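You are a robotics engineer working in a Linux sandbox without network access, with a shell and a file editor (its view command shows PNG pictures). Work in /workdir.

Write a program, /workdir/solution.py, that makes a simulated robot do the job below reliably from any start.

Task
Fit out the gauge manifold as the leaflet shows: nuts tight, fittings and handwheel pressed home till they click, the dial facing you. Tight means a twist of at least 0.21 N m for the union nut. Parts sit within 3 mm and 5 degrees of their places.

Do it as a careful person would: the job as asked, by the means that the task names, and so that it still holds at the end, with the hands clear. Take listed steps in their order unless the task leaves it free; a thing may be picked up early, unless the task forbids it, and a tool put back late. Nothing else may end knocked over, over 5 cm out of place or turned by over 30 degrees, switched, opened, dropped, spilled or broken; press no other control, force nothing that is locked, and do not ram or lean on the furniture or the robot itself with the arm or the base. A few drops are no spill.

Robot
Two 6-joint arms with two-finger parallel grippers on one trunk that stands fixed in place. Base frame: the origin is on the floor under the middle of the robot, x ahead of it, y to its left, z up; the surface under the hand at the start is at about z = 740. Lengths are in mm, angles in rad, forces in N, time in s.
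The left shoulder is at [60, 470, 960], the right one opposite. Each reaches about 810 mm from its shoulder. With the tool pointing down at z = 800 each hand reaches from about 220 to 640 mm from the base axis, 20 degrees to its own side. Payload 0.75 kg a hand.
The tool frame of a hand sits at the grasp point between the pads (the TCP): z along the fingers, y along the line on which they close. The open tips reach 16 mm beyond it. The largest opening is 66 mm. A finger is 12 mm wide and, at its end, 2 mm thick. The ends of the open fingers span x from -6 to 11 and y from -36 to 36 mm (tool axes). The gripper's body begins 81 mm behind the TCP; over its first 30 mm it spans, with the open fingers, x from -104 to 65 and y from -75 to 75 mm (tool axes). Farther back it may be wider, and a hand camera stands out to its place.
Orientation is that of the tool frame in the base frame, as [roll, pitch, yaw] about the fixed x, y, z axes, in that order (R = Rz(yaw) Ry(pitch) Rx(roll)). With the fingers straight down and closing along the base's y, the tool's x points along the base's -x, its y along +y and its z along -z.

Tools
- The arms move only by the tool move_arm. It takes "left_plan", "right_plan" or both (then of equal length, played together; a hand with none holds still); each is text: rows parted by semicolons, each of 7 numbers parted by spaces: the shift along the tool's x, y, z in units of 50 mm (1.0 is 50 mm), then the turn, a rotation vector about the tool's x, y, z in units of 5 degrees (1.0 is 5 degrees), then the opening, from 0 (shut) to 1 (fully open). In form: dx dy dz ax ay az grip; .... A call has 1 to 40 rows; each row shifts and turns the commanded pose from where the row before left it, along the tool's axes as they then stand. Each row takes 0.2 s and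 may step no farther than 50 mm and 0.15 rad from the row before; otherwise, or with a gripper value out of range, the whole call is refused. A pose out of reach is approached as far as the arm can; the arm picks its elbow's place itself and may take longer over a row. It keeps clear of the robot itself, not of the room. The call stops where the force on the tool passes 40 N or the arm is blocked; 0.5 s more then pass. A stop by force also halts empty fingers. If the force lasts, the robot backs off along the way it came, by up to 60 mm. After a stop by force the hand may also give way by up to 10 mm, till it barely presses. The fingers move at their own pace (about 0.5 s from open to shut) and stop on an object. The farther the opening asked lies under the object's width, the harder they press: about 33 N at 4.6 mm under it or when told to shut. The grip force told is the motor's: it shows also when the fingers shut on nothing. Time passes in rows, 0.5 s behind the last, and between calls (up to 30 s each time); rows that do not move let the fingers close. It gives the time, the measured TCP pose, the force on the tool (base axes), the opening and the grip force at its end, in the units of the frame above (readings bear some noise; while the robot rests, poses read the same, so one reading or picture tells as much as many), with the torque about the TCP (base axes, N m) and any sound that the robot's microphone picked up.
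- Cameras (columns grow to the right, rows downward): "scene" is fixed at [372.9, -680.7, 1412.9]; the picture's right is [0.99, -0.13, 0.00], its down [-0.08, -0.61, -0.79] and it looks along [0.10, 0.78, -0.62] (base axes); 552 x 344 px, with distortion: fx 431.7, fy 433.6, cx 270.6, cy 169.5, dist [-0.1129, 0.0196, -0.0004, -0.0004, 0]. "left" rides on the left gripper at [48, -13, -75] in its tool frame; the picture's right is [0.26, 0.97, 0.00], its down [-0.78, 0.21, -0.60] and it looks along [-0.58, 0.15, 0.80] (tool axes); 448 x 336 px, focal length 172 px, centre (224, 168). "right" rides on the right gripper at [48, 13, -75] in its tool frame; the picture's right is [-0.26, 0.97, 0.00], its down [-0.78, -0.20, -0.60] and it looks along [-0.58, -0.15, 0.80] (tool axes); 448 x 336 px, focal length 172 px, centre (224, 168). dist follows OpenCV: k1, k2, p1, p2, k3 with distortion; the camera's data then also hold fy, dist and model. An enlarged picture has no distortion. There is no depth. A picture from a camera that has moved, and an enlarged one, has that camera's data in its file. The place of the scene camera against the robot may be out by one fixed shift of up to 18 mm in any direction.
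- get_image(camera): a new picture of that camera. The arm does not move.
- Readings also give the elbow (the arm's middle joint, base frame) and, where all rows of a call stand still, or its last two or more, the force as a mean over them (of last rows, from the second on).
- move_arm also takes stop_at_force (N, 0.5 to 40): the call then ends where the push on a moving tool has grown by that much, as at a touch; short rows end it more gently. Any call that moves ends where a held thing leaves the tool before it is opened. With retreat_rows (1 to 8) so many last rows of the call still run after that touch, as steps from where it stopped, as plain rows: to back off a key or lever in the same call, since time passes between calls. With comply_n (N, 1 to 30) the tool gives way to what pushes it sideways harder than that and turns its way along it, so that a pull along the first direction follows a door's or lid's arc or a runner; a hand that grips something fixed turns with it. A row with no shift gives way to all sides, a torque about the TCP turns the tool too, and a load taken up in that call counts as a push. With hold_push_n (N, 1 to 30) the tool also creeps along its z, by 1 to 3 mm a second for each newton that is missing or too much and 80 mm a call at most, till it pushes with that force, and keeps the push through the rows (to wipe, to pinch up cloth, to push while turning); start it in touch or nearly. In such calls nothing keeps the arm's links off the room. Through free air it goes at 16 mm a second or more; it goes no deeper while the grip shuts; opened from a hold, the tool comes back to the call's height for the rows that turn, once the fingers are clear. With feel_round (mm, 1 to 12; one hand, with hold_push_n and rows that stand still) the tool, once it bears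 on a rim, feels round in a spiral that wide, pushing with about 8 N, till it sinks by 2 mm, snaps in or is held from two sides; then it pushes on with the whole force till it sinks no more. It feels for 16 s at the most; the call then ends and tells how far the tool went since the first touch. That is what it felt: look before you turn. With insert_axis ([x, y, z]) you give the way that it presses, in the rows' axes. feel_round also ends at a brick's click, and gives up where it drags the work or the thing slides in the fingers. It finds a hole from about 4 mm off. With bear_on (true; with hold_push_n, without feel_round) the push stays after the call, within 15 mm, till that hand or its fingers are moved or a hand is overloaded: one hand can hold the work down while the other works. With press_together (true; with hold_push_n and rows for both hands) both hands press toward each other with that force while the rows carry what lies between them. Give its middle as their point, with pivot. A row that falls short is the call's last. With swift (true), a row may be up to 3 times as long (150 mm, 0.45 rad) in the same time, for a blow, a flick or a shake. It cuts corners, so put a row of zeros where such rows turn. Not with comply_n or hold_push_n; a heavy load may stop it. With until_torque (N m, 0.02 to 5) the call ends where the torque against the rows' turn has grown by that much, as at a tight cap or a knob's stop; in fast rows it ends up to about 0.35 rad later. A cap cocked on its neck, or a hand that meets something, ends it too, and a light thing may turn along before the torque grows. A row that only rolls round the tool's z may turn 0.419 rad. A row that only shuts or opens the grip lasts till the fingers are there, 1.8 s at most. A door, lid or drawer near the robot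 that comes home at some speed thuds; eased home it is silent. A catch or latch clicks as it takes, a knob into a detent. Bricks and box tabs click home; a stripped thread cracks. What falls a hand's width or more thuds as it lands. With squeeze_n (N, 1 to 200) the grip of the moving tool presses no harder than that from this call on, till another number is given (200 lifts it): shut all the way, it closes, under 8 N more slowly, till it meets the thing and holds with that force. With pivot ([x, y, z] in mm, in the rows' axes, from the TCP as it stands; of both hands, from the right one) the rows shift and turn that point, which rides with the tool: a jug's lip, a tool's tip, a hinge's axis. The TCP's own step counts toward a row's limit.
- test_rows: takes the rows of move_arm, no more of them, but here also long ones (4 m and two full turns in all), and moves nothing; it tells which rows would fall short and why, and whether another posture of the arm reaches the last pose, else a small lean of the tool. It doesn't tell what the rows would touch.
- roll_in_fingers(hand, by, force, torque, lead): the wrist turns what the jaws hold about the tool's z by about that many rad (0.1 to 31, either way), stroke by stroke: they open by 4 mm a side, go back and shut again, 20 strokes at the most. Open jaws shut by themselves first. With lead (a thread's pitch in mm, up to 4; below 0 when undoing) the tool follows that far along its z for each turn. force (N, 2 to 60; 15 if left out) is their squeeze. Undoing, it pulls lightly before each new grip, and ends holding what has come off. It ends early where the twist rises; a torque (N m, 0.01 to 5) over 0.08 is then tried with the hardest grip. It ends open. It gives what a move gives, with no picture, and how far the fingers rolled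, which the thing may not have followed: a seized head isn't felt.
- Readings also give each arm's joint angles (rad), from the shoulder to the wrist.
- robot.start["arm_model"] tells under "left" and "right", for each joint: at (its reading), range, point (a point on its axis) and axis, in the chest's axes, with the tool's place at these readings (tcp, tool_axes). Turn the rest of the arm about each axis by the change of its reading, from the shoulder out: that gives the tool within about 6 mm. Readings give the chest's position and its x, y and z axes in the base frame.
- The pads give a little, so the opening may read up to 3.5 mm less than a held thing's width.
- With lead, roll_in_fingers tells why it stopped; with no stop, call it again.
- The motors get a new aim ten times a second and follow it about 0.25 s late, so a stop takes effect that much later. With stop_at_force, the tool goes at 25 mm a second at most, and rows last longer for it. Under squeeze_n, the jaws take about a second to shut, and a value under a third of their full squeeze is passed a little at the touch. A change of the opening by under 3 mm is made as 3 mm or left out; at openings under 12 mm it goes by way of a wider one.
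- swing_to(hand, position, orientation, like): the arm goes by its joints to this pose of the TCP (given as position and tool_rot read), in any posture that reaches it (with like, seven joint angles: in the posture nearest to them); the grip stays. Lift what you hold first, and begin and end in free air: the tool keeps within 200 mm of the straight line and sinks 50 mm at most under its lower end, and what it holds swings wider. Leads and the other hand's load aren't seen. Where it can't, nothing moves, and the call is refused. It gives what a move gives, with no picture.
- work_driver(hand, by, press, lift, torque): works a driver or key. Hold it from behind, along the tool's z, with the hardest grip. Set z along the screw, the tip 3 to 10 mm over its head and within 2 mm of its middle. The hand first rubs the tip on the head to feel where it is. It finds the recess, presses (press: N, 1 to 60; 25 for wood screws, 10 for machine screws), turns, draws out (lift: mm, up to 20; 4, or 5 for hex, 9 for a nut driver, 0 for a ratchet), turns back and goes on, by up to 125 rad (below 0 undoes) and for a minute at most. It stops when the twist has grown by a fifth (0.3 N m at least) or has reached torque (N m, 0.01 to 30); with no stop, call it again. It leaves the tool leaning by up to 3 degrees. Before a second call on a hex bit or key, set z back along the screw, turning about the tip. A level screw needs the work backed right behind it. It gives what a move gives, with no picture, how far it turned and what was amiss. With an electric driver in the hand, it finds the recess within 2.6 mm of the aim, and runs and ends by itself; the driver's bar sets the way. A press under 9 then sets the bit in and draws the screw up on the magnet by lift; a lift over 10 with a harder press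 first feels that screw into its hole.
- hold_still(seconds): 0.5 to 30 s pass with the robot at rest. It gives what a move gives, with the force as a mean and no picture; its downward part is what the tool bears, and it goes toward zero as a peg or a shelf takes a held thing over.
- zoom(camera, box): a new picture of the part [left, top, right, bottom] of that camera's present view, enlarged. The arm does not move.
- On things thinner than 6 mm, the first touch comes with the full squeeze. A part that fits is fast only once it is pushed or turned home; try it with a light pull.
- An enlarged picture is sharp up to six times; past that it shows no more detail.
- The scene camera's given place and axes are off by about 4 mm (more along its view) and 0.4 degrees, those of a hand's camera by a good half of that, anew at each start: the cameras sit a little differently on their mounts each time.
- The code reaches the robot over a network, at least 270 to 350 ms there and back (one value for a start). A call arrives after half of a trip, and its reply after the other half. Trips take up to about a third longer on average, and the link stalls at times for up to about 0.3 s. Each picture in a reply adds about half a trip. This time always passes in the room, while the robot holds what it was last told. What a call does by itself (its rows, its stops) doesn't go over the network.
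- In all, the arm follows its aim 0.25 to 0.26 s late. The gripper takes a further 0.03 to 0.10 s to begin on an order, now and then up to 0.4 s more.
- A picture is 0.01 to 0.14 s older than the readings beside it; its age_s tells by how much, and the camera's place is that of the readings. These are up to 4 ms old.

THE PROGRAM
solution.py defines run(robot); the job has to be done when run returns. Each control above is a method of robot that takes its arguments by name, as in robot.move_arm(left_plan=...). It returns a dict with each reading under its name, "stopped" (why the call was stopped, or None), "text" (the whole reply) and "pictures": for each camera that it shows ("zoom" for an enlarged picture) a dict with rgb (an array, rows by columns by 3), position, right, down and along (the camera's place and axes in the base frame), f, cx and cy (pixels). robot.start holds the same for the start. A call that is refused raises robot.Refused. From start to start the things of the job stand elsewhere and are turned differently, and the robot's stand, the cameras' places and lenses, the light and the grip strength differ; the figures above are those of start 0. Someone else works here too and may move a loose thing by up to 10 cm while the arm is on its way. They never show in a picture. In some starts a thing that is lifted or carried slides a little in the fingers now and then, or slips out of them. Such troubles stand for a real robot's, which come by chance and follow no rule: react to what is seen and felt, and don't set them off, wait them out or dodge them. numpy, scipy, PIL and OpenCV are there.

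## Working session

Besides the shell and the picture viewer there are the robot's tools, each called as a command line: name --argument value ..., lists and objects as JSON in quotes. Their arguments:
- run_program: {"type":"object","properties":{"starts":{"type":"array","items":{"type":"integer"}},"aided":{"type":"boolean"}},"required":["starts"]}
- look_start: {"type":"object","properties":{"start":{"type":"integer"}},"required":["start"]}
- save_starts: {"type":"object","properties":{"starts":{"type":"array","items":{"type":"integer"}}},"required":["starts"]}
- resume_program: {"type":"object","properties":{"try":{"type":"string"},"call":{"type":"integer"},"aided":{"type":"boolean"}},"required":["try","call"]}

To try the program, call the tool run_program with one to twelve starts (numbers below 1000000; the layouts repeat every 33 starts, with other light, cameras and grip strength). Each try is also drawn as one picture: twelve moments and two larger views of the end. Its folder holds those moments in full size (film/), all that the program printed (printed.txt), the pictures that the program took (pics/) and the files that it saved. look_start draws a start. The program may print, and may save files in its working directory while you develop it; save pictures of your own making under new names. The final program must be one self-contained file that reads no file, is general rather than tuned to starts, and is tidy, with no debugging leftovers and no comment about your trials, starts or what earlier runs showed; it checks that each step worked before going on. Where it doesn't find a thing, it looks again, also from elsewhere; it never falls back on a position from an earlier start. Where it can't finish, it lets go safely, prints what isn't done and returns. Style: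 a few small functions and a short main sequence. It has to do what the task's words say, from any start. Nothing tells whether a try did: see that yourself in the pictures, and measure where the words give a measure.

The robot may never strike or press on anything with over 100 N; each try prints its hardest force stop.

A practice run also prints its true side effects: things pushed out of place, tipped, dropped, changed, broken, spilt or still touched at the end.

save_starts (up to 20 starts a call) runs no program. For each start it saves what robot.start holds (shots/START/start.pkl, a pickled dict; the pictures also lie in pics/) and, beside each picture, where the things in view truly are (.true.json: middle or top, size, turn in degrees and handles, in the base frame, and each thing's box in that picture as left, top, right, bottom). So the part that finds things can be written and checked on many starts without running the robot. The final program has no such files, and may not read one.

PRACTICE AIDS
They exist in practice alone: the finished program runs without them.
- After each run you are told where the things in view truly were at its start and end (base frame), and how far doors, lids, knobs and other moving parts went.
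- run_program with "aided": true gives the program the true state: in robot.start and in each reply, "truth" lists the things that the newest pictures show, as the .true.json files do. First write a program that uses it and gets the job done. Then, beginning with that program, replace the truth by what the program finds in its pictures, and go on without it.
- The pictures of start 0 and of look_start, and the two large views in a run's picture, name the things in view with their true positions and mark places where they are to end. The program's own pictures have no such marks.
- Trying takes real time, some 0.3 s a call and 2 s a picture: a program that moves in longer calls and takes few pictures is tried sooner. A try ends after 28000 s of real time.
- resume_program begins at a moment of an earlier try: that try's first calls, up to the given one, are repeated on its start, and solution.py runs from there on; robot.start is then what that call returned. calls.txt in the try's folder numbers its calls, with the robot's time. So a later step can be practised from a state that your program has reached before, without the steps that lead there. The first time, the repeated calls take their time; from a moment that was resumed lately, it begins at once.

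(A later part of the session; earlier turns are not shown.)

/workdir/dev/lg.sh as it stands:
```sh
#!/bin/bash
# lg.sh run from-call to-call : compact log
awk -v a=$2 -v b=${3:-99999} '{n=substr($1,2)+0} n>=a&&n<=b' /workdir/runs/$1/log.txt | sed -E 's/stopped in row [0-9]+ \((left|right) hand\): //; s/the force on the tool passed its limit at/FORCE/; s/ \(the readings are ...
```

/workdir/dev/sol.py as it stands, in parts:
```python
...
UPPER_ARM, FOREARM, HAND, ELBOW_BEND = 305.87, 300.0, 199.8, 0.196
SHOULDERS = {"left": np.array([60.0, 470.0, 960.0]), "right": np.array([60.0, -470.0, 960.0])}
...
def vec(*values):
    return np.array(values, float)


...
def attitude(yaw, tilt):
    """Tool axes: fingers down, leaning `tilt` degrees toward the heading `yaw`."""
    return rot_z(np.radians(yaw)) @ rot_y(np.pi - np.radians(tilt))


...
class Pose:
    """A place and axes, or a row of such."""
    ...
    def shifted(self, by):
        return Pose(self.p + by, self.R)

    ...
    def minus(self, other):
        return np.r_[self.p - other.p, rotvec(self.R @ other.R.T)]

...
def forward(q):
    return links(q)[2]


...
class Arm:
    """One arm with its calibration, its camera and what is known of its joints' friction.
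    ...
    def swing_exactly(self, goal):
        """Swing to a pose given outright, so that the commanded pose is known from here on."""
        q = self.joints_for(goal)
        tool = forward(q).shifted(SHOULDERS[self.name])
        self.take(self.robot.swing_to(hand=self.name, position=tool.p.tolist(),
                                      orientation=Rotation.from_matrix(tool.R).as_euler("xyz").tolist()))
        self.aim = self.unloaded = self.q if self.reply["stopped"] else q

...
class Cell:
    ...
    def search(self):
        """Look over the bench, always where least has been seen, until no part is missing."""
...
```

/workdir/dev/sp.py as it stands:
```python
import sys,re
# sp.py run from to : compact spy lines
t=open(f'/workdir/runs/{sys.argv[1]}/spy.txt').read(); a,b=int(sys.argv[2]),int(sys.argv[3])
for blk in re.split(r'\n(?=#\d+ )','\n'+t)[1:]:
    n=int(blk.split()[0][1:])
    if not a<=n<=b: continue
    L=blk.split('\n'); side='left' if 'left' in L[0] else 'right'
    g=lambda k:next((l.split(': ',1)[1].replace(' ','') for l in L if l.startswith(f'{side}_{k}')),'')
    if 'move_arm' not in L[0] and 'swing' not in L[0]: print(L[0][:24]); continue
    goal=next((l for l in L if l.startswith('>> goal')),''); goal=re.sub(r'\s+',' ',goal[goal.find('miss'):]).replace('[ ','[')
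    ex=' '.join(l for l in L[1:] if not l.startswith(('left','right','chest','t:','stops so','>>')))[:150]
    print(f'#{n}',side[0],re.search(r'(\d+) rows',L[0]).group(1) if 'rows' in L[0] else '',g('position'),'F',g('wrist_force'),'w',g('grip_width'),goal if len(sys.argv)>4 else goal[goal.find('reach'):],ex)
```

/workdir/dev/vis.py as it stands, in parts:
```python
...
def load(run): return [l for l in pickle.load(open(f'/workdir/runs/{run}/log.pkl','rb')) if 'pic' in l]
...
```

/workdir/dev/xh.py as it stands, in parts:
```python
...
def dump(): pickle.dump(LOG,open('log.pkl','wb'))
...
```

```bash
cd /workdir/dev; ./lg.sh 031_start0 520 600 | cut -c1-240; echo; ./lg.sh 031_start0 720 1039 | cut -c1-240
```

```text
#524 stroke right 67/110 True w 30.6 3 22 15 10 23 10 5 10 41 47 
#529 look nut n101 s0.86 True at [-0.2,-12.2,47.7] moved [-0.2,-0.2,-0.1] tilt 0.2 
#529 STEP 7 nut hose real 775s
#529 CARRY nut [37.8,-19.5,0.5] tilt 0 right cost 66 tool 18/18 reach 584/499 to [0.0,-78.0,51.7]
#532 look nut n0 s0.00 False at [37.8,-19.5,0.5] moved [0.0,0.0,0.0] tilt 0.2 
#535 look nut n168 s0.88 True at [37.4,-19.8,0.8] moved [-0.4,-0.3,0.3] tilt 0.5 
#548 settle 10 [-1.6,2.1,0.4]
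#551 hand nut n28 s0.21 moved(tool) [-8.8,-0.3,-5.5] [-0.1,16.2,0.3] w 30.6
#552 !! Upset FORCE 43 N
#552 recover 
#554 hand nut n106 s0.68 moved(tool) [-2.3,0.1,1.3] [-0.4,-5.9,0.1] w 30.4
#557 hand nut n134 s0.84 moved(tool) [-0.1,0.1,4.0] [-0.2,-2.1,0.1] w 30.1
#565 push True 1.7@0/0.7 0.2@1/0.7 0.2@1/1.0 -0.1@2/1.1
#569 CARRY nut [-150.0,-10.0,0.0] tilt 0 right cost 7 tool 4/4 reach 512/549 to [0.0,-78.0,51.7]
#572 look nut n163 s0.85 True at [-150.1,-9.0,-0.1] moved [-0.1,1.0,-0.1] tilt 0.3 
#580 hand nut n121 s0.82 moved(tool) [-0.9,0.0,0.1] [0.0,-0.1,0.0] w 30.1
#583 hand nut n119 s0.81 moved(tool) [0.1,0.0,-0.1] [-0.1,0.1,0.0] w 30.1
#598 push True 4.8@0/0.9 4.2@0/0.6 4.1@0/0.5 3.9@1/0.7 1.8@2/0.3 -0.0@2/0.6 0.1@2/0.3 0.1@3/0.3 0.1@4/0.3 0.1@5/0.3 0.0@6/0.3

#750 push False 27.8@0/1.4 27.8@0/1.4 27.1@1/0.7 27.2@1/1.0 27.0@2/0.8 26.7@3/0.9 26.7@4/0.6 25.9@5/1.0 25.8@5/1.0 22.6@ ... @9/2.3 9.8@10/2.3 8.9@12/3.0 8.8@12/3.1 8.4@15/3.4 8.6@15/4.0 8.2@18/4.0 7.3@18/5.1 7.3@18/5.1 3.8@21/7.7
#754 look hose n137 s0.91 True at [0.3,-77.9,38.2] moved [0.3,0.1,-6.6] tilt 0.2 
#754 PRESS right tool 9 reach 544
#774 push True 1.3@0/0.3 1.0@0/0.3 0.4@1/0.1 0.5@1/0.2 0.5@2/0.9 0.3@3/0.6 0.4@4/0.6 0.5@5/0.3 0.3@6/0.3 0.1@7/0.3 0.3@9/1.1 0.2@10/1.1 -0.7@12/0.8!heard: snap
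#778 look hose n122 s0.86 True at [-0.1,-77.8,37.9] moved [-0.3,0.1,-0.1] tilt 0.6 
#778 carried True
#778 STEP 9 vent None real 1090s
#778 CARRY vent [110.0,-110.0,4.0] tilt 0 right cost 24 tool 22/22 reach 547/536 to [0.0,-12.0,38.0]
#781 look vent n84 s0.88 True at [111.3,-109.7,5.6] moved [1.3,0.3,1.6] tilt 0.3 
#799 draw 0.2@-0/1.6 1.3@-2/0.4 4.9@-3/0.4 6.5@-2/1.5 7.2@-1/1.7 8.8@-2/0.6 9.8@-1/0.7 12.7@-3/0.3 13.1@-1/0.4 16.1@-3/0.5 15.6@-1/1.8 17.6@-3/0.7 19.1@-1/0.7 21.4@-1/0.5 23.2@-0/1.3
#801 hand vent n74 s0.75 moved(tool) [0.7,-0.0,2.5] [-0.1,0.1,0.0] w 23.7
#804 hand vent n83 s0.84 moved(tool) [-0.2,0.0,-0.1] [-0.1,-0.4,0.0] w 23.7
#835 push True 29.4@0/2.4 26.4@0/1.1 24.5@0/0.2 22.2@0/0.2 22.4@0/3.1 17.3@1/1.5 12.4@1/1.5 8.5@1/0.4 5.7@1/0.8 2.8@1/0. ... 4/0.6 0.1@5/0.5 0.1@6/1.0 0.0@7/0.5 0.1@9/0.3 -0.2@10/0.4 -0.1@12/0.7 -0.4@15/1.4 -1.3@18/1.4!heard: snap
#839 look vent n79 s0.89 True at [-0.5,-12.0,38.2] moved [-0.5,-0.0,0.2] tilt 0.9 
#839 carried True
#839 STEP 10 dial None real 1151s
#839 CARRY dial [110.0,-40.0,4.0] tilt 0 right cost 78 tool 44/44 reach 527/571 to [0.0,120.0,38.0]
#842 look dial n146 s0.90 True at [110.4,-40.9,3.5] moved [0.4,-0.9,-0.5] tilt 1.2 yaw 0.1
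#860 draw 0.7@-0/0.9 2.6@-2/0.4 4.0@-1/1.4 8.4@-2/1.1 10.9@-1/1.1 13.3@-1/1.2 13.6@-0/0.8 16.8@-2/1.1 18.8@-1/0.9 19.2@-0/0.6 21.3@-2/1.0 23.1@-1/1.1 23.5@-0/0.7
#862 hand dial n116 s0.73 moved(tool) [1.1,0.9,0.0] [-0.9,-0.1,0.3] w 47.6
#865 hand dial n139 s0.89 moved(tool) [-1.7,0.3,1.4] [-0.3,-0.9,0.0] w 47.6
#892 push False 27.5@0/1.4 27.6@0/1.2 27.2@1/1.2 26.6@2/1.1 26.6@2/1.0 26.5@3/1.1 23.2@4/3.9 21.0@4/4.2 15.6@4/5.0 12.0@4/4.4 12.0@4/4.5 11.6@5/3.7 11.6@6/3.4 11.6@7/3.4 11.5@9/3.5 11.3@10/3.8 11.7@12/4.6 11.4@15/4.9 11.2@18/7.6
#896 look dial n144 s0.92 True at [0.4,119.9,38.9] moved [0.4,-0.1,-10.8] tilt 0.1 yaw 0.5
#896 PRESS left tool 6 reach 530
#920 push True 2.1@0/0.8 1.1@0/0.9 1.3@0/0.5 1.2@1/0.8 1.2@2/0.8 1.2@3/1.0 1.2@4/1.0 1.0@5/0.5 0.8@6/1.0 0.8@7/0.9 0.9@9/1.3 0.8@10/1.8 0.6@12/2.5 -0.6@15/1.7!heard: snap
#924 look dial n117 s0.85 True at [0.1,119.9,36.1] moved [-0.3,-0.0,-1.9] tilt 0.3 yaw 0.8
#924 carried True
#924 STEP 11 sensor None real 1242s
#924 CARRY sensor [110.0,100.0,4.0] tilt 0 left cost 27 tool 22/22 reach 551/510 to [0.0,54.0,38.0]
#927 look sensor n167 s0.95 True at [110.1,99.4,3.5] moved [0.1,-0.6,-0.5] tilt 0.5 
#948 draw 0.2@-0/0.2 1.2@-2/0.3 4.8@-3/0.9 4.8@-2/0.8 7.8@-3/0.8 9.3@-2/0.7 12.0@-3/0.6 12.2@-2/0.5 13.5@-3/0.2 16.2@-4/0.6 16.2@-2/0.2 18.1@-4/0.3 19.0@-2/0.3 20.0@-3/0.4 23.6@-5/2.1
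#950 hand sensor n145 s0.88 moved(tool) [-0.4,0.2,-0.2] [-0.1,-0.8,0.0] w 28.5
#953 hand sensor n161 s0.96 moved(tool) [-0.0,-0.1,-0.0] [0.1,-0.1,-0.0] w 28.5
#964 settle 10 [-1.0,0.0,-0.5]
#988 push True 28.9@0/1.1 27.1@0/1.2 26.6@0/1.2 26.6@0/0.8 26.3@1/0.8 25.8@2/1.0 24.9@2/0.7 22.6@2/0.7 20.3@2/0.3 18.1@2 ... .0 4.0@2/2.2 1.2@2/2.2 1.0@2/0.5 0.8@3/0.5 0.7@4/0.3 0.8@5/0.3 1.0@6/1.0 0.7@7/1.4 -0.2@9/1.3!heard: snap
#992 look sensor n159 s0.93 True at [-0.3,54.0,37.2] moved [-0.3,0.0,-0.8] tilt 0.3 
#992 carried True
#992 STEP 12 handwheel None real 1324s
#992 CARRY handwheel [-162.6,-143.1,-0.8] tilt 0 right cost 0 tool 0/0 reach 406/522 to [0.0,-140.0,49.5]
#996 look handwheel n128 s0.74 True at [-163.7,-142.3,-1.1] moved [-1.0,0.7,-0.3] tilt 0.7 
#1002 hand handwheel n88 s0.73 moved(tool) [0.1,-0.1,0.2] [0.4,-0.4,0.1] w 30.4
#1005 hand handwheel n93 s0.78 moved(tool) [0.4,0.0,0.2] [0.1,-0.0,-3.0] w 30.4
#1034 push True 13.1@0/0.2 12.5@0/0.1 11.8@0/0.2 11.3@0/0.5 10.7@0/0.5 10.7@0/0.5 10.4@1/0.1 9.4@2/0.2 6.5@2/0.2 3.9@2/0 ...  0.5@2/0.4 0.6@3/0.2 0.5@4/0.3 0.4@5/0.4 0.4@6/0.2 0.2@7/0.2 0.3@9/0.4 0.3@10/0.3 -0.7@12/0.4!heard: snap
#1038 look handwheel n137 s0.77 True at [0.2,-140.1,48.5] moved [0.2,-0.1,-1.0] tilt 1.1 
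#1038 carried True
#1039 END real 1383s
```

```bash
cd /workdir/dev; python3 sp.py 031_start0 536 556 v | cut -c1-260
```

```text
#536 r 23 [493.4,-13.4,786.1] F [-2.8,-4.3,4.9] w 41.4 miss [0.03 0.02 0.1 0.18 0.18 -0.08] read-aim [-0. 0.26 0.58 0.25 0.12 -0.24] sense [0 1 1 -1 -1 1] reach 585 
#537 get_image {'camera'
#538 r 4 [494.5,-13.2,776.7] F [4.8,5.3,4.2] w 41.4 miss [0.03 -0.05 -0.35 -0.13 0.43 0.25] read-aim [-0.1 0.2 0.18 0.03 0.46 0.04] sense [1 1 1 -1 -1 1] reach 583 
#539 r 2 [494.5,-13.5,773.3] F [-3.4,-3.9,5.5] w 41.4 miss [0.03 -0.14 -0.01 -0.29 0.09 0.09] read-aim [0.01 0.09 0.35 -0.33 0.33 0.25] sense [0 1 0 0 -1 0] reach 584 
#540 r 2 [494.6,-13.2,772.8] F [-5.4,-7.2,5.3] w 41.4 miss [-0.06 -0.14 0.01 0.02 -0.05 -0.23] read-aim [-0.17 0.02 0.41 -0.33 0.23 0.06] sense [1 1 0 0 -1 0] reach 584 
#541 r 2 [494.7,-12.6,772.7] F [6.0,5.7,5.3] w 41.4 miss [-0.05 -0.13 -0. 0.04 -0.16 -0.05] read-aim [-0.19 -0.04 0.42 -0.3 -0.1 0.02] sense [1 1 0 0 1 0] reach 584 
#542 r 2 [495.7,-13.1,771.2] F [13.6,13.6,6.0] w 41.4 miss [-0.08 -0.05 0.27 -0.26 -0.72 0.08] read-aim [-0.25 -0.02 0.7 -0.56 -0.74 0.11] sense [1 1 0 0 1 0] reach 584 
#543 r 2 [496.0,-13.6,770.7] F [15.3,17.0,1.5] w 41.4 miss [-0.09 -0.07 0.14 -0.3 -0.45 -0.18] read-aim [-0.1 0.71 0.84 -0.4 -0.84 -0.07] sense [-1 0 0 1 1 0] reach 584 
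#544 r 2 [496.0,-14.0,770.6] F [6.7,5.3,-1.4] w 41.4 miss [-0.24 -0.03 0.09 0.01 -0.39 -0.01] read-aim [-0.49 0.92 0.94 -0.33 -1. -0.08] sense [1 0 0 0 1 0] reach 584 
#545 r 2 [496.0,-14.6,770.8] F [10.6,8.9,-1.8] w 41.4 miss [-0.25 -0.01 -0.01 -0.01 -0.06 0.01] read-aim [-0.62 0.98 0.93 -0.31 -0.86 -0.07] sense [1 0 0 0 1 0] reach 584 
#546 r 2 [496.0,-14.9,770.8] F [10.1,7.3,-1.8] w 41.2 miss [-0.25 0. 0.01 -0.05 -0.08 0. ] read-aim [-0.75 1.01 0.93 -0.35 -0.92 -0.07] sense [1 0 0 0 1 0] reach 584 
#547 r 2 [495.9,-15.2,771.1] F [4.0,-1.4,-0.8] w 41.4 miss [-0.18 -0.01 -0. -0.25 0.1 0.28] read-aim [-0.8 1.01 0.93 -0.6 -0.77 0.21] sense [1 0 0 0 1 0] reach 584 
#548 r 2 [495.9,-15.3,771.1] F [-0.1,-7.0,-1.2] w 41.4 miss [-0.08 -0.01 -0.02 -0.5 0.23 -0.13] read-aim [-0.8 1. 0.91 -0.76 -0.4 0.09] sense [1 0 0 1 -1 0] reach 584 
#549 r 2 [495.0,-11.1,772.3] F [21.7,21.2,-1.0] w 30.6  
#550 r 4 [494.1,-11.2,774.0] F [20.3,21.6,-15.3] w 30.6 miss [0.04 0.92 0.2 -0.11 -0.79 0.37] read-aim [-0.46 3.22 1.06 -0.62 -1.51 0.63] sense [0 -1 -1 1 1 -1] reach 584 
#551 zoom {'camera': 'ri
#552 r 17 [495.0,-11.4,784.6] F [6.2,8.2,2.1] w 30.6  stopped in row 3 (right hand): the force on the tool passed its limit at 43 N (the readings are from after the stop); the commanded pose is now the me
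#553 r 4 [496.2,-9.1,807.9] F [18.4,20.3,-5.9] w 30.4 miss [0.01 -1.19 0.39 0.16 -0.19 0.33] read-aim [-0. 1.57 1.35 -0.4 -1.3 0.77] sense [0 -1 -1 1 1 -1] reach 585 
#554 zoom {'camera': 'ri
#555 r 24 [302.9,1.6,791.3] F [1.9,3.7,3.0] w 30.1 miss [0.71 -0.38 -0.44 -0.61 0.3 0.35] read-aim [0.06 -0.52 0.21 -0.9 -0.7 0.62] sense [0 1 1 -1 -1 1] reach 462 
#556 get_image {'camera'
```

```bash
cd /workdir/dev; cat lk.py | head -40; python3 lk.py 3 1 031_start0:532,535,537,551,554,557; ./lg.sh 031_start0 0 80 | cut -c1-200 | tail -22
```

```text
import sys,glob,cv2
sys.path.insert(0,'/workdir/dev'); from plot import grid
# lk.py cols scale run:n,n,n-m ...
ims=[]; s=float(sys.argv[2])
for a in sys.argv[3:]:
    run,ns=a.split(':'); F=sorted(glob.glob(f'/workdir/runs/{run}/looks/*.jpg'))
    for n in ns.split(','):
        if n[0].isdigit(): lo,hi=(list(map(int,n.split('-')))*2)[:2]; sel=[f for f in F if lo<=int(f.split('/')[-1][:4])<=hi]
        else: sel=[f for f in F if n in f.split('/')[-1]]
        ims+=[cv2.resize(cv2.imread(f),(int(448*s),int(336*s)),interpolation=cv2.INTER_AREA) for f in sel]
grid(ims,int(sys.argv[1]),'/tmp/a.png')
#33 spot [42.5,-22.2] nut n132 s0.90 [37.8,-19.5,0.5] tilt 0 missing ['ferrule', 'nut', 'handwheel']
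#34 spot [-140.2,-61.1] nut n98 s0.82 [-141.8,-61.8,0.2] tilt 0 missing ['ferrule', 'nut', 'handwheel']
#35 spot [117.2,-228.9] nut n128 s0.88 [113.7,-218.9,1.0] tilt 0 missing ['ferrule', 'handwheel']
#36 spot [-74.4,48.4] ferrule n65 s0.81 [-70.6,47.5,0.3] tilt 0 missing ['ferrule', 'handwheel']
#37 spot [-58.7,3.8] ferrule n67 s0.79 [-54.0,9.0,0.6] tilt 0 missing ['ferrule', 'handwheel']
#38 spot [216.5,117.1] handwheel n67 s0.37 [228.4,98.5,-0.3] tilt 0 missing ['ferrule', 'handwheel']
#42 spot [-146.8,-141.7] ferrule n17 s0.59 [-152.4,-142.1,0.0] tilt 0 missing ['ferrule', 'handwheel']
#43 spot [-171.2,239.6] ferrule n14 s0.17 [-165.8,240.9,-0.0] tilt 0 missing ['ferrule', 'handwheel']
#47 spot [-152.0,-136.0] handwheel n153 s0.82 [-162.6,-143.1,-0.8] tilt 0 missing ['ferrule']
#51 spot [66.6,211.8] ferrule n91 s0.93 [68.5,208.8,0.4] tilt 0 missing ['ferrule']
#52 spot [218.1,116.9] handwheel n50 s0.27 [226.0,103.9,0.1] tilt 0 missing ['ferrule']
#53 spot [-71.8,237.9] nut n34 s0.24 [-58.9,241.9,0.0] tilt 0 missing ['ferrule']
#60 spot [217.9,114.8] nut n39 s0.31 [208.5,98.9,-0.5] tilt 0 missing ['ferrule']
#61 spot [-211.6,240.8] handwheel n38 s0.24 [-193.6,240.1,0.2] tilt 0 missing ['ferrule']
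#65 spot [23.3,-158.7] handwheel n37 s0.45 [11.1,-157.3,-0.1] tilt 0 missing ['ferrule']
#66 spot [31.8,-134.6] handwheel n41 s0.49 [26.1,-113.9,0.2] tilt 0 missing ['ferrule']
#70 spot [-13.6,244.3] ferrule n29 s0.28 [-9.6,245.3,0.1] tilt 0 missing ['ferrule']
#75 spot [162.4,143.3] ferrule n96 s0.82 [162.3,145.3,0.1] tilt 0 missing []
#75 searched v110,-110 d110,-40 h110,30 s110,100 n-193,80 n38,-19 n-142,-62 n114,-219 f-71,48 f-54,9 h-163,-143 f68,209 f162,145 missing []
#75 STEP 0 ferrule dial real 152s
#75 CARRY ferrule [-70.6,47.5,0.3] tilt 0 left cost 16 tool 0/0 reach 536/534 to [0.0,120.0,50.7]
#78 look ferrule n112 s0.95 True at [-71.5,46.5,1.2] moved [-0.9,-1.0,0.9] tilt 0.2 
```

View /tmp/a.png

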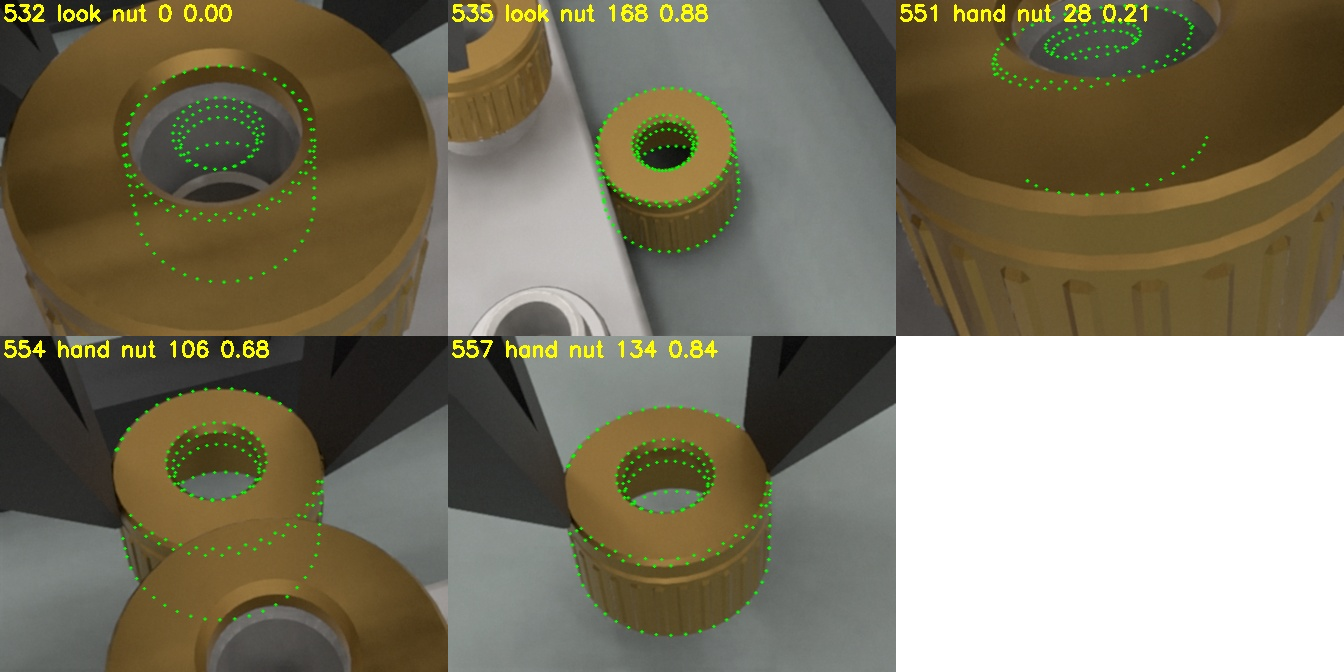

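```bash
cd /workdir/dev; ./lg.sh 031_start1 200 262 | cut -c1-220; grep -n -A12 -E "^#236 " /workdir/runs/031_start1/spy.txt | cut -c1-400 | head -30; python3 - <<'E'
import pickle
s=pickle.load(open('/workdir/shots/1/start.pkl','rb'))
for h in('left','right'):
    m=s['arm_model'][h]
    for j in m['joints'] if 'joints' in m else m: print(h,j if not isinstance(m,dict) or 'joints' in m else (j,m[j]))
E
```

```text
#208 push True 5.9@0/0.2 4.6@0/0.5 4.6@0/0.4 4.5@1/0.3 4.2@2/0.5 3.8@3/0.6 3.7@4/0.3 3.4@5/0.3 2.8@6/0.3 2.4@6/0.2 2.4@6/0.2 2.4@7/0.4 2.2@9/0.6 1.2@10/0.4 1.1@10/0.5 0.9@12/0.6
#212 look ferrule n81 s0.90 True at [-0.1,-11.6,51.6] moved [-0.1,0.4,0.9] tilt 0.2 
#212 carried True
#212 STEP 3 ferrule hose real 258s
#212 CARRY dial [110.0,-40.0,4.0] tilt 0 left cost 133 tool 36/54 reach 488/495 to [-108.4,-46.0,11.0]
#215 look dial n78 s0.79 True at [110.0,-40.0,4.0] moved [-0.0,0.0,-0.0] tilt 0.7 yaw 0.2
#232 draw 1.9@-0/0.6 3.6@-0/1.2 5.8@-0/0.6 8.3@-0/0.4 10.3@-0/0.3 10.9@-0/0.9 14.0@-2/0.9 17.3@-1/0.9 18.6@-0/0.2 22.9@-2/0.5 28.1@-1/1.0
#234 hand dial n75 s0.76 moved(tool) [0.6,0.1,1.4] [-0.0,0.6,0.1] w 47.9
#236 !! Upset a pose was out of reach
#236 recover 
#240 draw 6.1@-0/6.4 13.4@-0/3.8 20.3@-0/4.9 27.1@-0/4.1
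#242 hand dial n51 s0.73 moved(tool) [-0.5,0.0,-0.1] [-0.1,-0.3,0.1] w 47.9
#245 hand dial n74 s0.76 moved(tool) [0.4,-0.0,0.1] [0.1,0.3,-0.1] w 47.9
#262 push False 22.2@0/0.3 20.7@0/0.2 20.7@0/0.4 20.7@1/0.6 20.8@2/0.8 20.2@3/0.6 20.2@3/0.6
4064:#236 move_arm {'left_plan': '11 rows'}
4065-t: 364.8
4066-left_position: [227.5, 52.3, 839.2]
4067-left_tool_rot: [3.081, 0.951, -2.749]
4068-left_wrist_force: [-0.3, 4.9, 4.6]
4069-left_ft_torque: [0.02, 0.19, 0.1]
4070-left_grip_width: 47.9
4071-left_finger_force: 31.8
4072-left_joint angles: [1.525, 0.766, 0.0, 1.445, -0.84, 1.491, 2.272]
4073-left_elbow: [71.1, 219.1, 1135.1]
4074-left hand out of reach, approached as far as the arm can: row 4 (row 4: the arm would meet the robot's body; short by 5.0 mm and 0.0 rad)
4075-right_position: [249.2, -403.2, 979.4]
4076-right_tool_rot: [-3.113, -0.042, -3.124]
left ('at', [0.17558, -0.08639, 0.0, 1.7853, 0.00105, 1.45386, 0.17418])
left ('range', [[-3.05433, 3.05433], [-1.81514, 1.22173], [0.0, 0.0], [0.03491, 3.10669], [-3.05433, 3.05433], [-1.8326, 2.19911], [-3.05433, 3.05433]])
left ('point', [[60.0, 470.0, -48.0], [60.0, 470.0, 0.0], [60.0, 470.0, 0.0], [92.9, 464.2, 304.0], [288.2, 429.5, 278.5], [385.9, 412.2, 265.7], [384.7, 412.3, 161.0]])
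left ('axis', [[0.0, 0.0, -1.0], [0.1746, 0.9846, 0.0], [0.0, 0.0, 0.0], [0.1746, 0.9846, 0.0], [-0.9766, 0.1732, 0.1277], [0.1745, 0.9847, -0.0011], [0.0112, -0.0009, 0.9999]])
left ('slides', [False, False, False, False, False, False, False])
left ('tcp', [383.7, 412.4, 66.0])
left ('tool_axes', [[-0.9999, 0.0004, 0.0104], [0.0004, 1.0, 0.0009], [-0.0104, 0.0009, -0.9999]])
right ('at', [0.96098, 0.5496, 0.0, 1.0561, 0.00052, 1.55125, 0.95888])
right ('range', [[-3.05433, 3.05433], [-1.81514, 1.22173], [0.0, 0.0], [0.03491, 3.10669], [-3.05433, 3.05433], [-1.8326, 2.19911], [-3.05433, 3.05433]])
right ('point', [[60.0, -470.0, -48.1], [60.0, -470.0, 0.0], [60.0, -470.0, 0.0], [178.8, -299.9, 224.7], [293.3, -136.1, 217.8], [350.5, -54.1, 214.3], [349.6, -55.4, 109.6]])
right ('axis', [[0.0, 0.0, 1.0], [-0.8198, 0.5727, 0.0], [0.0, 0.0, 0.0], [-0.8198, 0.5727, 0.0], [0.5724, 0.8193, -0.0348], [-0.8198, 0.5727, 0.0005], [-0.0091, -0.0122, -0.9999]])
right ('slides', [False, False, False, False, False, False, False])
right ('tcp', [348.8, -56.6, 14.6])
right ('tool_axes', [[-1.0, -0.0012, 0.0083], [-0.0013, 0.9999, -0.0122], [-0.0083, -0.0122, -0.9999]])
```

```bash
cd /workdir/dev; ./lg.sh 031_start2 436 520 | cut -c1-220; grep -n -A14 -E "^#498 " /workdir/runs/031_start2/spy.txt | cut -c1-400 | head -30; cat t_dry.py
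```

```text
#437 stroke left 103/110 True w 30.6 -7 -0 2 8 19 3 34 35 48 56 
#442 look nut n106 s0.95 True at [0.1,54.7,47.7] moved [0.1,0.7,-0.3] tilt 0.7 
#442 STEP 6 nut vent real 569s
#442 CARRY nut [38.3,-49.6,0.4] tilt 0 right cost 28 tool 4/4 reach 569/567 to [0.0,-12.0,51.7]
#446 look nut n110 s0.79 True at [40.2,-48.6,0.7] moved [1.9,0.9,0.3] tilt 1.4 
#448 !! Upset the fingers did not close on the nut
#448 recover 
#453 look nut n88 s0.47 False at [41.1,-55.1,0.5] moved [0.9,-6.4,-0.2] tilt 1.7 
#454 spot [36.7,-59.5] nut n80 s0.58 [45.5,-40.2,16.0] tilt 88 missing ['nut']
#455 spot [41.0,-46.0] nut n88 s0.64 [44.9,-40.8,14.3] tilt 88 missing ['nut']
#456 spot [65.6,-47.2] nut n53 s0.62 [44.0,-60.4,12.7] tilt 93 missing ['nut']
#457 spot [62.0,-61.2] ferrule n74 s0.63 [55.5,-57.3,-0.2] tilt 0 missing ['nut']
#461 look nut n85 s0.49 False at [42.4,-54.3,0.9] moved [2.1,-5.6,0.2] tilt 1.6 
#462 spot [44.4,-44.0] ferrule n85 s0.72 [44.8,-53.7,0.2] tilt 0 missing ['nut']
#463 spot [-163.7,238.0] nut n16 s0.15 [-155.5,222.7,14.5] tilt 90 missing ['nut']
#467 look nut n103 s0.53 False at [46.3,-46.8,0.8] moved [6.1,1.8,0.1] tilt 1.4 
#468 spot [37.5,-48.2] nut n119 s0.86 [45.1,-58.3,16.6] tilt 93 missing []
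#468 searched v110,-110 d110,-40 h110,30 s110,100 h-145,120 n210,-49 n45,-58 missing []
#468 CARRY dial [110.0,-40.0,4.0] tilt 0 right cost 135 tool 36/54 reach 536/464 to [-102.0,10.0,11.0]
#471 look dial n74 s0.75 True at [110.7,-40.0,3.2] moved [0.7,-0.0,-0.8] tilt 0.8 yaw -0.6
#491 draw 0.3@-0/1.8 1.7@-2/1.2 2.1@-3/1.1 6.8@-4/1.0 8.9@-2/1.1 9.3@-1/0.9 9.7@-3/0.8 12.0@-4/1.4 12.7@-2/0.8 15.4@-4/1.2 16.9@-2/1.2 19.5@-3/0.5 22.6@-2/0.8 22.4@-1/0.2 23.0@-2/0.2 28.0@-4/2.4
#493 hand dial n69 s0.71 moved(tool) [-2.9,-0.2,-2.1] [0.1,-3.2,-0.3] w 47.5
#497 hand dial n78 s0.80 moved(tool) [0.9,0.5,-1.5] [0.2,-0.2,0.0] w 47.5
#498 !! Upset a pose was out of reach
#498 recover 
#502 draw 7.6@-0/3.3 13.7@-0/6.9 19.7@-0/7.0 26.0@-0/7.3
#504 hand dial n63 s0.64 moved(tool) [3.1,-0.4,6.3] [-0.7,3.8,0.3] w 47.5
#507 hand dial n71 s0.74 moved(tool) [-0.8,-0.3,1.5] [-0.3,0.3,-0.2] w 47.5
#518 push False 22.2@0/0.6 21.3@0/0.7 21.4@0/1.3 21.0@1/0.9 21.1@2/0.9 21.1@3/0.6
9001:#498 move_arm {'right_plan': '4 rows'}
9002-t: 873.3
9003-left_position: [264.6, 410.6, 983.9]
9004-left_tool_rot: [3.094, 0.018, 3.065]
9005-left_wrist_force: [-0.1, 0.7, -0.6]
9006-left_ft_torque: [0.0, 0.0, -0.03]
9007-left_grip_width: 40.6
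9008-left_finger_force: 0.1
9009-left_joint angles: [0.33, -0.459, 0.0, 2.271, -0.051, 1.325, 0.264]
9010-left_elbow: [-15.1, 496.1, 1255.0]
9011-right_position: [283.0, -25.6, 783.8]
9012-right_tool_rot: [3.009, 0.948, 2.916]
9013-right_wrist_force: [-1.5, -8.9, 4.8]
9014-right_ft_torque: [-0.17, -0.19, -0.26]
9015-right_grip_width: 47.5
from t_plan import *
import sol
STEPS=[(k,n) for k in('ferrule','nut') for n in('dial','sensor','vent','hose')]+[(n,None) for n in('hose','vent','dial','sensor','handwheel')]
def d2(c,k):
    S=c.obstacles(k.part); w=opening_for(k.part.kind); r=room_for(k.arm,row_of([k.pick,k.place]),w,S)
    return '%s%s %s c%.0f t%.0f/%.0f r%.1f/%.1f s%.0f/%.0f'%(k.part.kind[:3],k.part.middle[:2].round().astype(int).tolist(),k.arm.name[0],k.cost,*np.degrees(np.arccos([-k.pick.R[2,2],-k.place.R[2,2]])),*r,k.arm.stretch(k.pick),k.arm.stretch(k.place))
def dry(c,steps=STEPS,loud=False):
    out=[];n=0
    for kind,port in steps:
        seat=seat_for(kind,port)
        if not c.spare(kind): continue
        for _ in range(5):
            try: k=plan_rescue(c,kind,seat) or plan_next(c,kind,seat)
            except Failed as e: out.append('FAILED '+str(e)); return n,out
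            n+=1; s=d2(c,k); r=room_for(k.arm,row_of([k.pick,k.place]),opening_for(k.part.kind),c.obstacles(k.part))
            if loud or r[0]<2 or r[1]<1 or k.arm.stretch(k.pick)>583 or k.arm.stretch(k.place)>578 or -k.pick.R[2,2]<.6 or k.part.kind!=kind: out.append(s+(' ->st' if k.seat is not seat else ''))
            k.part.pose=k.seat.pose
            if k.seat is seat:
                k.part.fitted=True
                if kind=='nut':
                    a,h,f,l=plan_strokes(c,k.part)
                    if np.degrees(f-l)<90: out.append('screw %s t%.0f span%.0f'%(port,np.degrees(np.arccos(-h.R[2,2])),np.degrees(f-l)))
                if seat.clicks:
                    a,p=plan_press(c,k.part,seat)
                    if p.R[2,2]>-.85: out.append('press %s t%.0f s%.0f'%(kind,np.degrees(np.arccos(-p.R[2,2])),a.stretch(p)))
                break
        else: out.append('LOOP '+kind); return n,out
    return n,out
if __name__=='__main__':
  for st in map(int,sys.argv[1:]):
    c,M=layout(st); t0=time.time(); n,out=dry(c); print(st,M[:2].round(),n,'%.0fs'%(time.time()-t0),' | '.join(out),flush=True)
```

```bash
cd /workdir/dev; grep -n -E "out of reach" /workdir/runs/*/spy.txt | cut -c1-260 | grep -v Upset | sed -E 's/.*runs\///' | awk -F'row [0-9]+:' '{print $2}' | sed -E 's/short by.*//' | sort | uniq -c; ls /workdir/runs/031_start1/ /workdir/runs/031_start1/film; ls /workdir/shots/1/ /workdir/shots/1/pics; cat t_plan.py; cat build.py
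```

```text
      5  joint 2 at its end (1 is at the shoulder); 
     11  the arm would meet the robot's body; 
/workdir/runs/031_start1/:
calls.txt
ck_0.pkl
ck_1.pkl
ck_2.pkl
ck_3.pkl
film
film.png
log.txt
looks
pics
printed.txt
solution.py
spy.txt

/workdir/runs/031_start1/film:
00_0s.png
01_57s.png
02_137s.png
03_210s.png
04_327s.png
05_617s.png
06_765s.png
07_1046s.png
08_1288s.png
09_1589s.png
10_2165s.png
11_2346s.png
/workdir/shots/1/:
pics
start.pkl

/workdir/shots/1/pics:
000_left.json
000_left.png
000_left.true.json
000_right.json
000_right.png
000_right.true.json
000_scene.json
000_scene.png
000_scene.true.json
import sys,json,time; sys.path.insert(0,'/workdir/dev')
from sol import *
import pickle
np.set_printoptions(precision=1,suppress=True,linewidth=170)
class Fake:
    def __init__(s,start): s.start=start
def layout(st):
    S=pickle.load(open(f'/workdir/shots/{st}/start.pkl','rb')); T={}
    for cam in('scene','left','right'):
        t=json.load(open(f'/workdir/shots/{st}/pics/000_{cam}.true.json'))
        for x in (t if isinstance(t,list) else t['things']): T[(x['name'],tuple(x['centre']))]=x
    T=list(T.values())
    for name,y in(('dial gauge',-40),('vent fitting',-110),('vacuum sensor',100)):
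        d=[t for t in T if t['name']==name]
        if d: M=vec(d[0]['centre'][0]-110,d[0]['centre'][1]-y,740); break
    c=Cell(Fake(S))
    for a in c.arms: a.place_in(upright(M))
    for t in T:
        k=t['name'].split()[-1]
        if k in('ferrule','nut','handwheel'): c.parts.append(Part(k,upright([*(vec(*t['centre'])-M)[:2],0])))
    return c,M
def desc(c,p,k):
    if not k.arm: return 'NONE'
    S=c.obstacles(p); w=opening_for(p.kind)
    return '%s c%.0f t%.0f r%.1f/%.1f'%(k.arm.name[0],k.cost,np.degrees(np.arccos(-k.pick.R[2,2])),room_for(k.arm,k.pick,w,S),room_for(k.arm,k.place,w,S))
if __name__=='__main__':
  for st in map(int,sys.argv[1:]):
    c,M=layout(st); out=[]; t0=time.time()
    for p in c.parts[4:]:
        k=plan_carry(c,p,upright([330-M[0],-M[1],60]))
        if k.cost>35: out.append(f'{p.kind}{p.foot[:2]} '+desc(c,p,k))
    print(st,M[:2],len(c.parts)-4,' | '.join(out),'%.0fs'%(time.time()-t0))
import sys,glob,os
os.chdir(os.path.dirname(os.path.abspath(__file__)))
s=''.join(open(f).read() for f in sorted(glob.glob('src/*.py')))
open('sol.py','w').write(s)
for f in sys.argv[1:]: s+='\n\n'+open(f).read()
open('../solution.py','w').write(s)
compile(s,'solution.py','exec')
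```

View /workdir/start0/pics/000_scene.png

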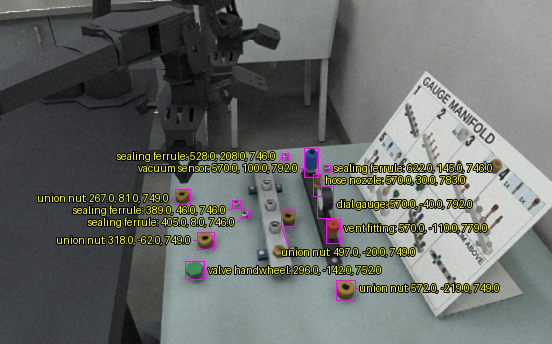

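```bash
cd /workdir/dev; grep -l "joint 2 at its end" /workdir/runs/*/spy.txt; cat > x_body.py <<'E'
import pickle
def run(robot):
    out=[]
    for name in ('right','left'):
        a=Arm(robot,name); a.swing_exactly(Pose(vec(300,200*a.side,900),attitude(0,0)))
        cur=forward(a.aim).shifted(SHOULDERS[name])
        for tilt in ((0,35,50,65) if name=='right' else (55,)):
          for head in ((0,) if tilt==0 else (-40,0,40,80)):
            for y in (-330,-220,-110,0,110):
              for z in (770,860):
                yy=-y*a.side
                g=Pose(vec(380,yy,z),attitude(-head*a.side,tilt))
                d=g.minus(cur); rows=[np.r_[cur.R.T@d[:3]/50,np.degrees(cur.R.T@d[3:])/5]]+[np.r_[g.R.T@vec(-8,0,0)/50,0,0,0]]*39
                plan='; '.join(' '.join(f'{v:.5f}' for v in (*r,1)) for r in rows)
                try: t=robot.test_rows(**{name+'_plan':plan})['text']
                except robot.Refused as e: t='REF '+str(e)
                out.append((name,tilt,head,y,z,g.p,g.R,t))
    pickle.dump(out,open('body.pkl','wb'))
E
python3 build.py x_body.py
```

```text
/workdir/runs/028_start12/spy.txt
```

run_program --starts '[0]'

```text
start 0: the program ran to its end; ended at 70 s after 172 calls; force stops 0; side effects: none; picture: runs/032_start0/film.png
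truly, at the start (base frame, mm): sealing ferrule middle [389.0, 46.0, 746.0], turned 141.0 degrees; sealing ferrule middle [405.0, 8.0, 746.0], turned 50.0 degrees; sealing ferrule middle [622.0, 145.0, 746.0], turned -171.0 degrees; sealing ferrule middle [528.0, 208.0, 746.0], turned -154.0 degrees; union nut middle [318.0, -62.0, 749.0], turned 62.0 degrees; dial gauge middle [570.0, -40.0, 792.0], turned -90.0 degrees; union nut middle [572.0, -219.0, 749.0], turned 45.0 degrees; vacuum sensor middle [570.0, 100.0, 792.0], turned -90.0 degrees; union nut middle [497.0, -20.0, 749.0], turned 105.0 degrees; vent fitting middle [570.0, -110.0, 779.0], turned -90.0 degrees; union nut middle [267.0, 81.0, 749.0], turned -156.0 degrees; hose nozzle middle [570.0, 30.0, 783.0], turned -90.0 degrees; valve handwheel middle [296.0, -142.0, 752.0], turned 15.0 degrees
truly, at the end (base frame, mm): sealing ferrule middle [389.0, 46.0, 746.0], turned 141.0 degrees; sealing ferrule middle [405.0, 8.0, 746.0], turned 50.0 degrees; sealing ferrule middle [622.0, 145.0, 746.0], turned -171.0 degrees; sealing ferrule middle [528.0, 208.0, 746.0], turned -154.0 degrees; union nut middle [318.0, -62.0, 749.0], turned 62.0 degrees; dial gauge middle [570.0, -40.0, 792.0], turned -90.0 degrees; union nut middle [572.0, -219.0, 749.0], turned 45.0 degrees; vacuum sensor middle [570.0, 100.0, 792.0], turned -90.0 degrees; union nut middle [497.0, -20.0, 749.0], turned 105.0 degrees; vent fitting middle [570.0, -110.0, 779.0], turned -90.0 degrees; hose nozzle middle [570.0, 30.0, 783.0], turned -90.0 degrees; valve handwheel middle [296.0, -142.0, 752.0], turned 15.0 degrees
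```

```bash
cd /workdir/dev; python3 - <<'E'
import pickle,re,numpy as np
from sol import *
O=pickle.load(open('/workdir/runs/032_start0/body.pkl','rb'))
print(O[0][-1][:600]); print(O[30][-1][:600])
for name,tilt,head,y,z,p,R,t in O:
    m=re.search(r"row (\d+): the arm would meet the robot's (\w+)",t)
    if m and z==770 or m and tilt in(50,):
        k=int(m[1]); q=p-vec(8*(k-1),0,0); w=q-HAND*R[:,2]
        print(name[0],tilt,head,y,z,m[2],'tcp',q.round(),'wrist',w.round())
E
```

```text
right hand would fall short: row 24, 25, 26, 27, 28, 29, 30, 31, 32, 33, 34, 35, 36, 37, 38, 39, 40 (row 24: the arm would meet the robot's body; short by 10.0 mm and 0.0 rad; no clear posture reaches the last pose from here)
right hand would fall short: row 1, 2, 3, 4, 5, 6, 7, 8, 13, 14, 15, 16, 17, 18, 19, 20, 21, 22, 23, 24, 25, 26, 27, 28, 29, 30, 31, 32, 33, 34, 35, 36, 37, 38, 39, 40 (row 1: the arm can't take that pose from this posture; short by 54.0 mm and 0.262 rad; no clear posture reaches the last pose from here)
r 0 0 -330 770 body tcp [ 196. -330.  770.] wrist [ 196. -330.  970.]
r 0 0 -220 770 body tcp [ 196. -220.  770.] wrist [ 196. -220.  970.]
r 0 0 -110 770 body tcp [ 196. -110.  770.] wrist [ 196. -110.  970.]
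r 0 0 0 770 body tcp [196.   0. 770.] wrist [196.   0. 970.]
r 35 -40 -330 770 body tcp [ 268. -330.  770.] wrist [ 180. -256.  934.]
r 35 -40 -220 770 body tcp [ 268. -220.  770.] wrist [ 180. -146.  934.]
r 35 -40 -110 770 body tcp [ 268. -110.  770.] wrist [180. -36. 934.]
r 35 -40 0 770 body tcp [268.   0. 770.] wrist [180.  74. 934.]
r 35 0 -330 770 body tcp [ 276. -330.  770.] wrist [ 161. -330.  934.]
r 35 0 -220 770 body tcp [ 276. -220.  770.] wrist [ 161. -220.  934.]
r 35 0 -110 770 body tcp [ 276. -110.  770.] wrist [ 161. -110.  934.]
r 35 0 0 770 body tcp [276.   0. 770.] wrist [161.   0. 934.]
r 35 40 -110 770 body tcp [ 268. -110.  770.] wrist [ 180. -184.  934.]
r 35 40 0 770 body tcp [268.   0. 770.] wrist [180. -74. 934.]
r 35 40 110 770 body tcp [268. 110. 770.] wrist [180.  36. 934.]
r 35 80 -330 770 body tcp [ 252. -330.  770.] wrist [ 232. -443.  934.]
r 35 80 -220 770 body tcp [ 252. -220.  770.] wrist [ 232. -333.  934.]
r 35 80 -110 770 body tcp [ 252. -110.  770.] wrist [ 232. -223.  934.]
r 35 80 0 770 body tcp [252.   0. 770.] wrist [ 232. -113.  934.]
r 35 80 110 770 body tcp [252. 110. 770.] wrist [232.  -3. 934.]
r 50 -40 -330 770 body tcp [ 284. -330.  770.] wrist [ 167. -232.  898.]
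r 50 -40 -330 860 body tcp [  92. -330.  860.] wrist [ -25. -232.  988.]
r 50 -40 -220 770 body tcp [ 284. -220.  770.] wrist [ 167. -122.  898.]
r 50 -40 -110 770 body tcp [ 284. -110.  770.] wrist [167. -12. 898.]
r 50 0 -330 860 body tcp [ 204. -330.  860.] wrist [  51. -330.  988.]
r 50 0 -220 770 body tcp [ 308. -220.  770.] wrist [ 155. -220.  898.]
r 50 0 -110 770 body tcp [ 308. -110.  770.] wrist [ 155. -110.  898.]
r 50 0 0 770 body tcp [308.   0. 770.] wrist [155.   0. 898.]
r 50 40 -110 770 body tcp [ 284. -110.  770.] wrist [ 167. -208.  898.]
r 50 40 0 770 body tcp [284.   0. 770.] wrist [167. -98. 898.]
r 50 40 110 770 body tcp [284. 110. 770.] wrist [167.  12. 898.]
r 50 80 -330 860 body tcp [ 204. -330.  860.] wrist [ 177. -481.  988.]
r 50 80 -110 770 body tcp [ 260. -110.  770.] wrist [ 233. -261.  898.]
r 50 80 0 770 body tcp [260.   0. 770.] wrist [ 233. -151.  898.]
r 50 80 110 770 body tcp [260. 110. 770.] wrist [233. -41. 898.]
r 65 -40 -330 770 body tcp [ 332. -330.  770.] wrist [ 193. -214.  854.]
r 65 -40 -220 770 body tcp [ 332. -220.  770.] wrist [ 193. -104.  854.]
r 65 -40 -110 770 body tcp [ 332. -110.  770.] wrist [193.   6. 854.]
r 65 0 -220 770 body tcp [ 356. -220.  770.] wrist [ 175. -220.  854.]
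r 65 0 -110 770 body tcp [ 372. -110.  770.] wrist [ 191. -110.  854.]
r 65 0 0 770 body tcp [372.   0. 770.] wrist [191.   0. 854.]
r 65 40 -110 770 body tcp [ 324. -110.  770.] wrist [ 185. -226.  854.]
r 65 40 0 770 body tcp [324.   0. 770.] wrist [ 185. -116.  854.]
r 65 40 110 770 body tcp [324. 110. 770.] wrist [185.  -6. 854.]
r 65 80 0 770 body tcp [260.   0. 770.] wrist [ 229. -178.  854.]
r 65 80 110 770 body tcp [260. 110. 770.] wrist [229. -68. 854.]
l 55 -40 -330 770 body tcp [300. 330. 770.] wrist [175. 225. 885.]
l 55 -40 -220 770 body tcp [300. 220. 770.] wrist [175. 115. 885.]
l 55 -40 -110 770 body tcp [292. 110. 770.] wrist [167.   5. 885.]
l 55 0 -220 770 body tcp [332. 220. 770.] wrist [168. 220. 885.]
l 55 0 -110 770 body tcp [332. 110. 770.] wrist [168. 110. 885.]
l 55 0 0 770 body tcp [332.   0. 770.] wrist [168.   0. 885.]
l 55 40 -110 770 body tcp [300. 110. 770.] wrist [175. 215. 885.]
l 55 40 0 770 body tcp [292.   0. 770.] wrist [167. 105. 885.]
l 55 40 110 770 body tcp [ 300. -110.  770.] wrist [175.  -5. 885.]
l 55 80 -110 770 body tcp [260. 110. 770.] wrist [232. 271. 885.]
l 55 80 0 770 body tcp [260.   0. 770.] wrist [232. 161. 885.]
l 55 80 110 770 body tcp [ 260. -110.  770.] wrist [232.  51. 885.]
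```

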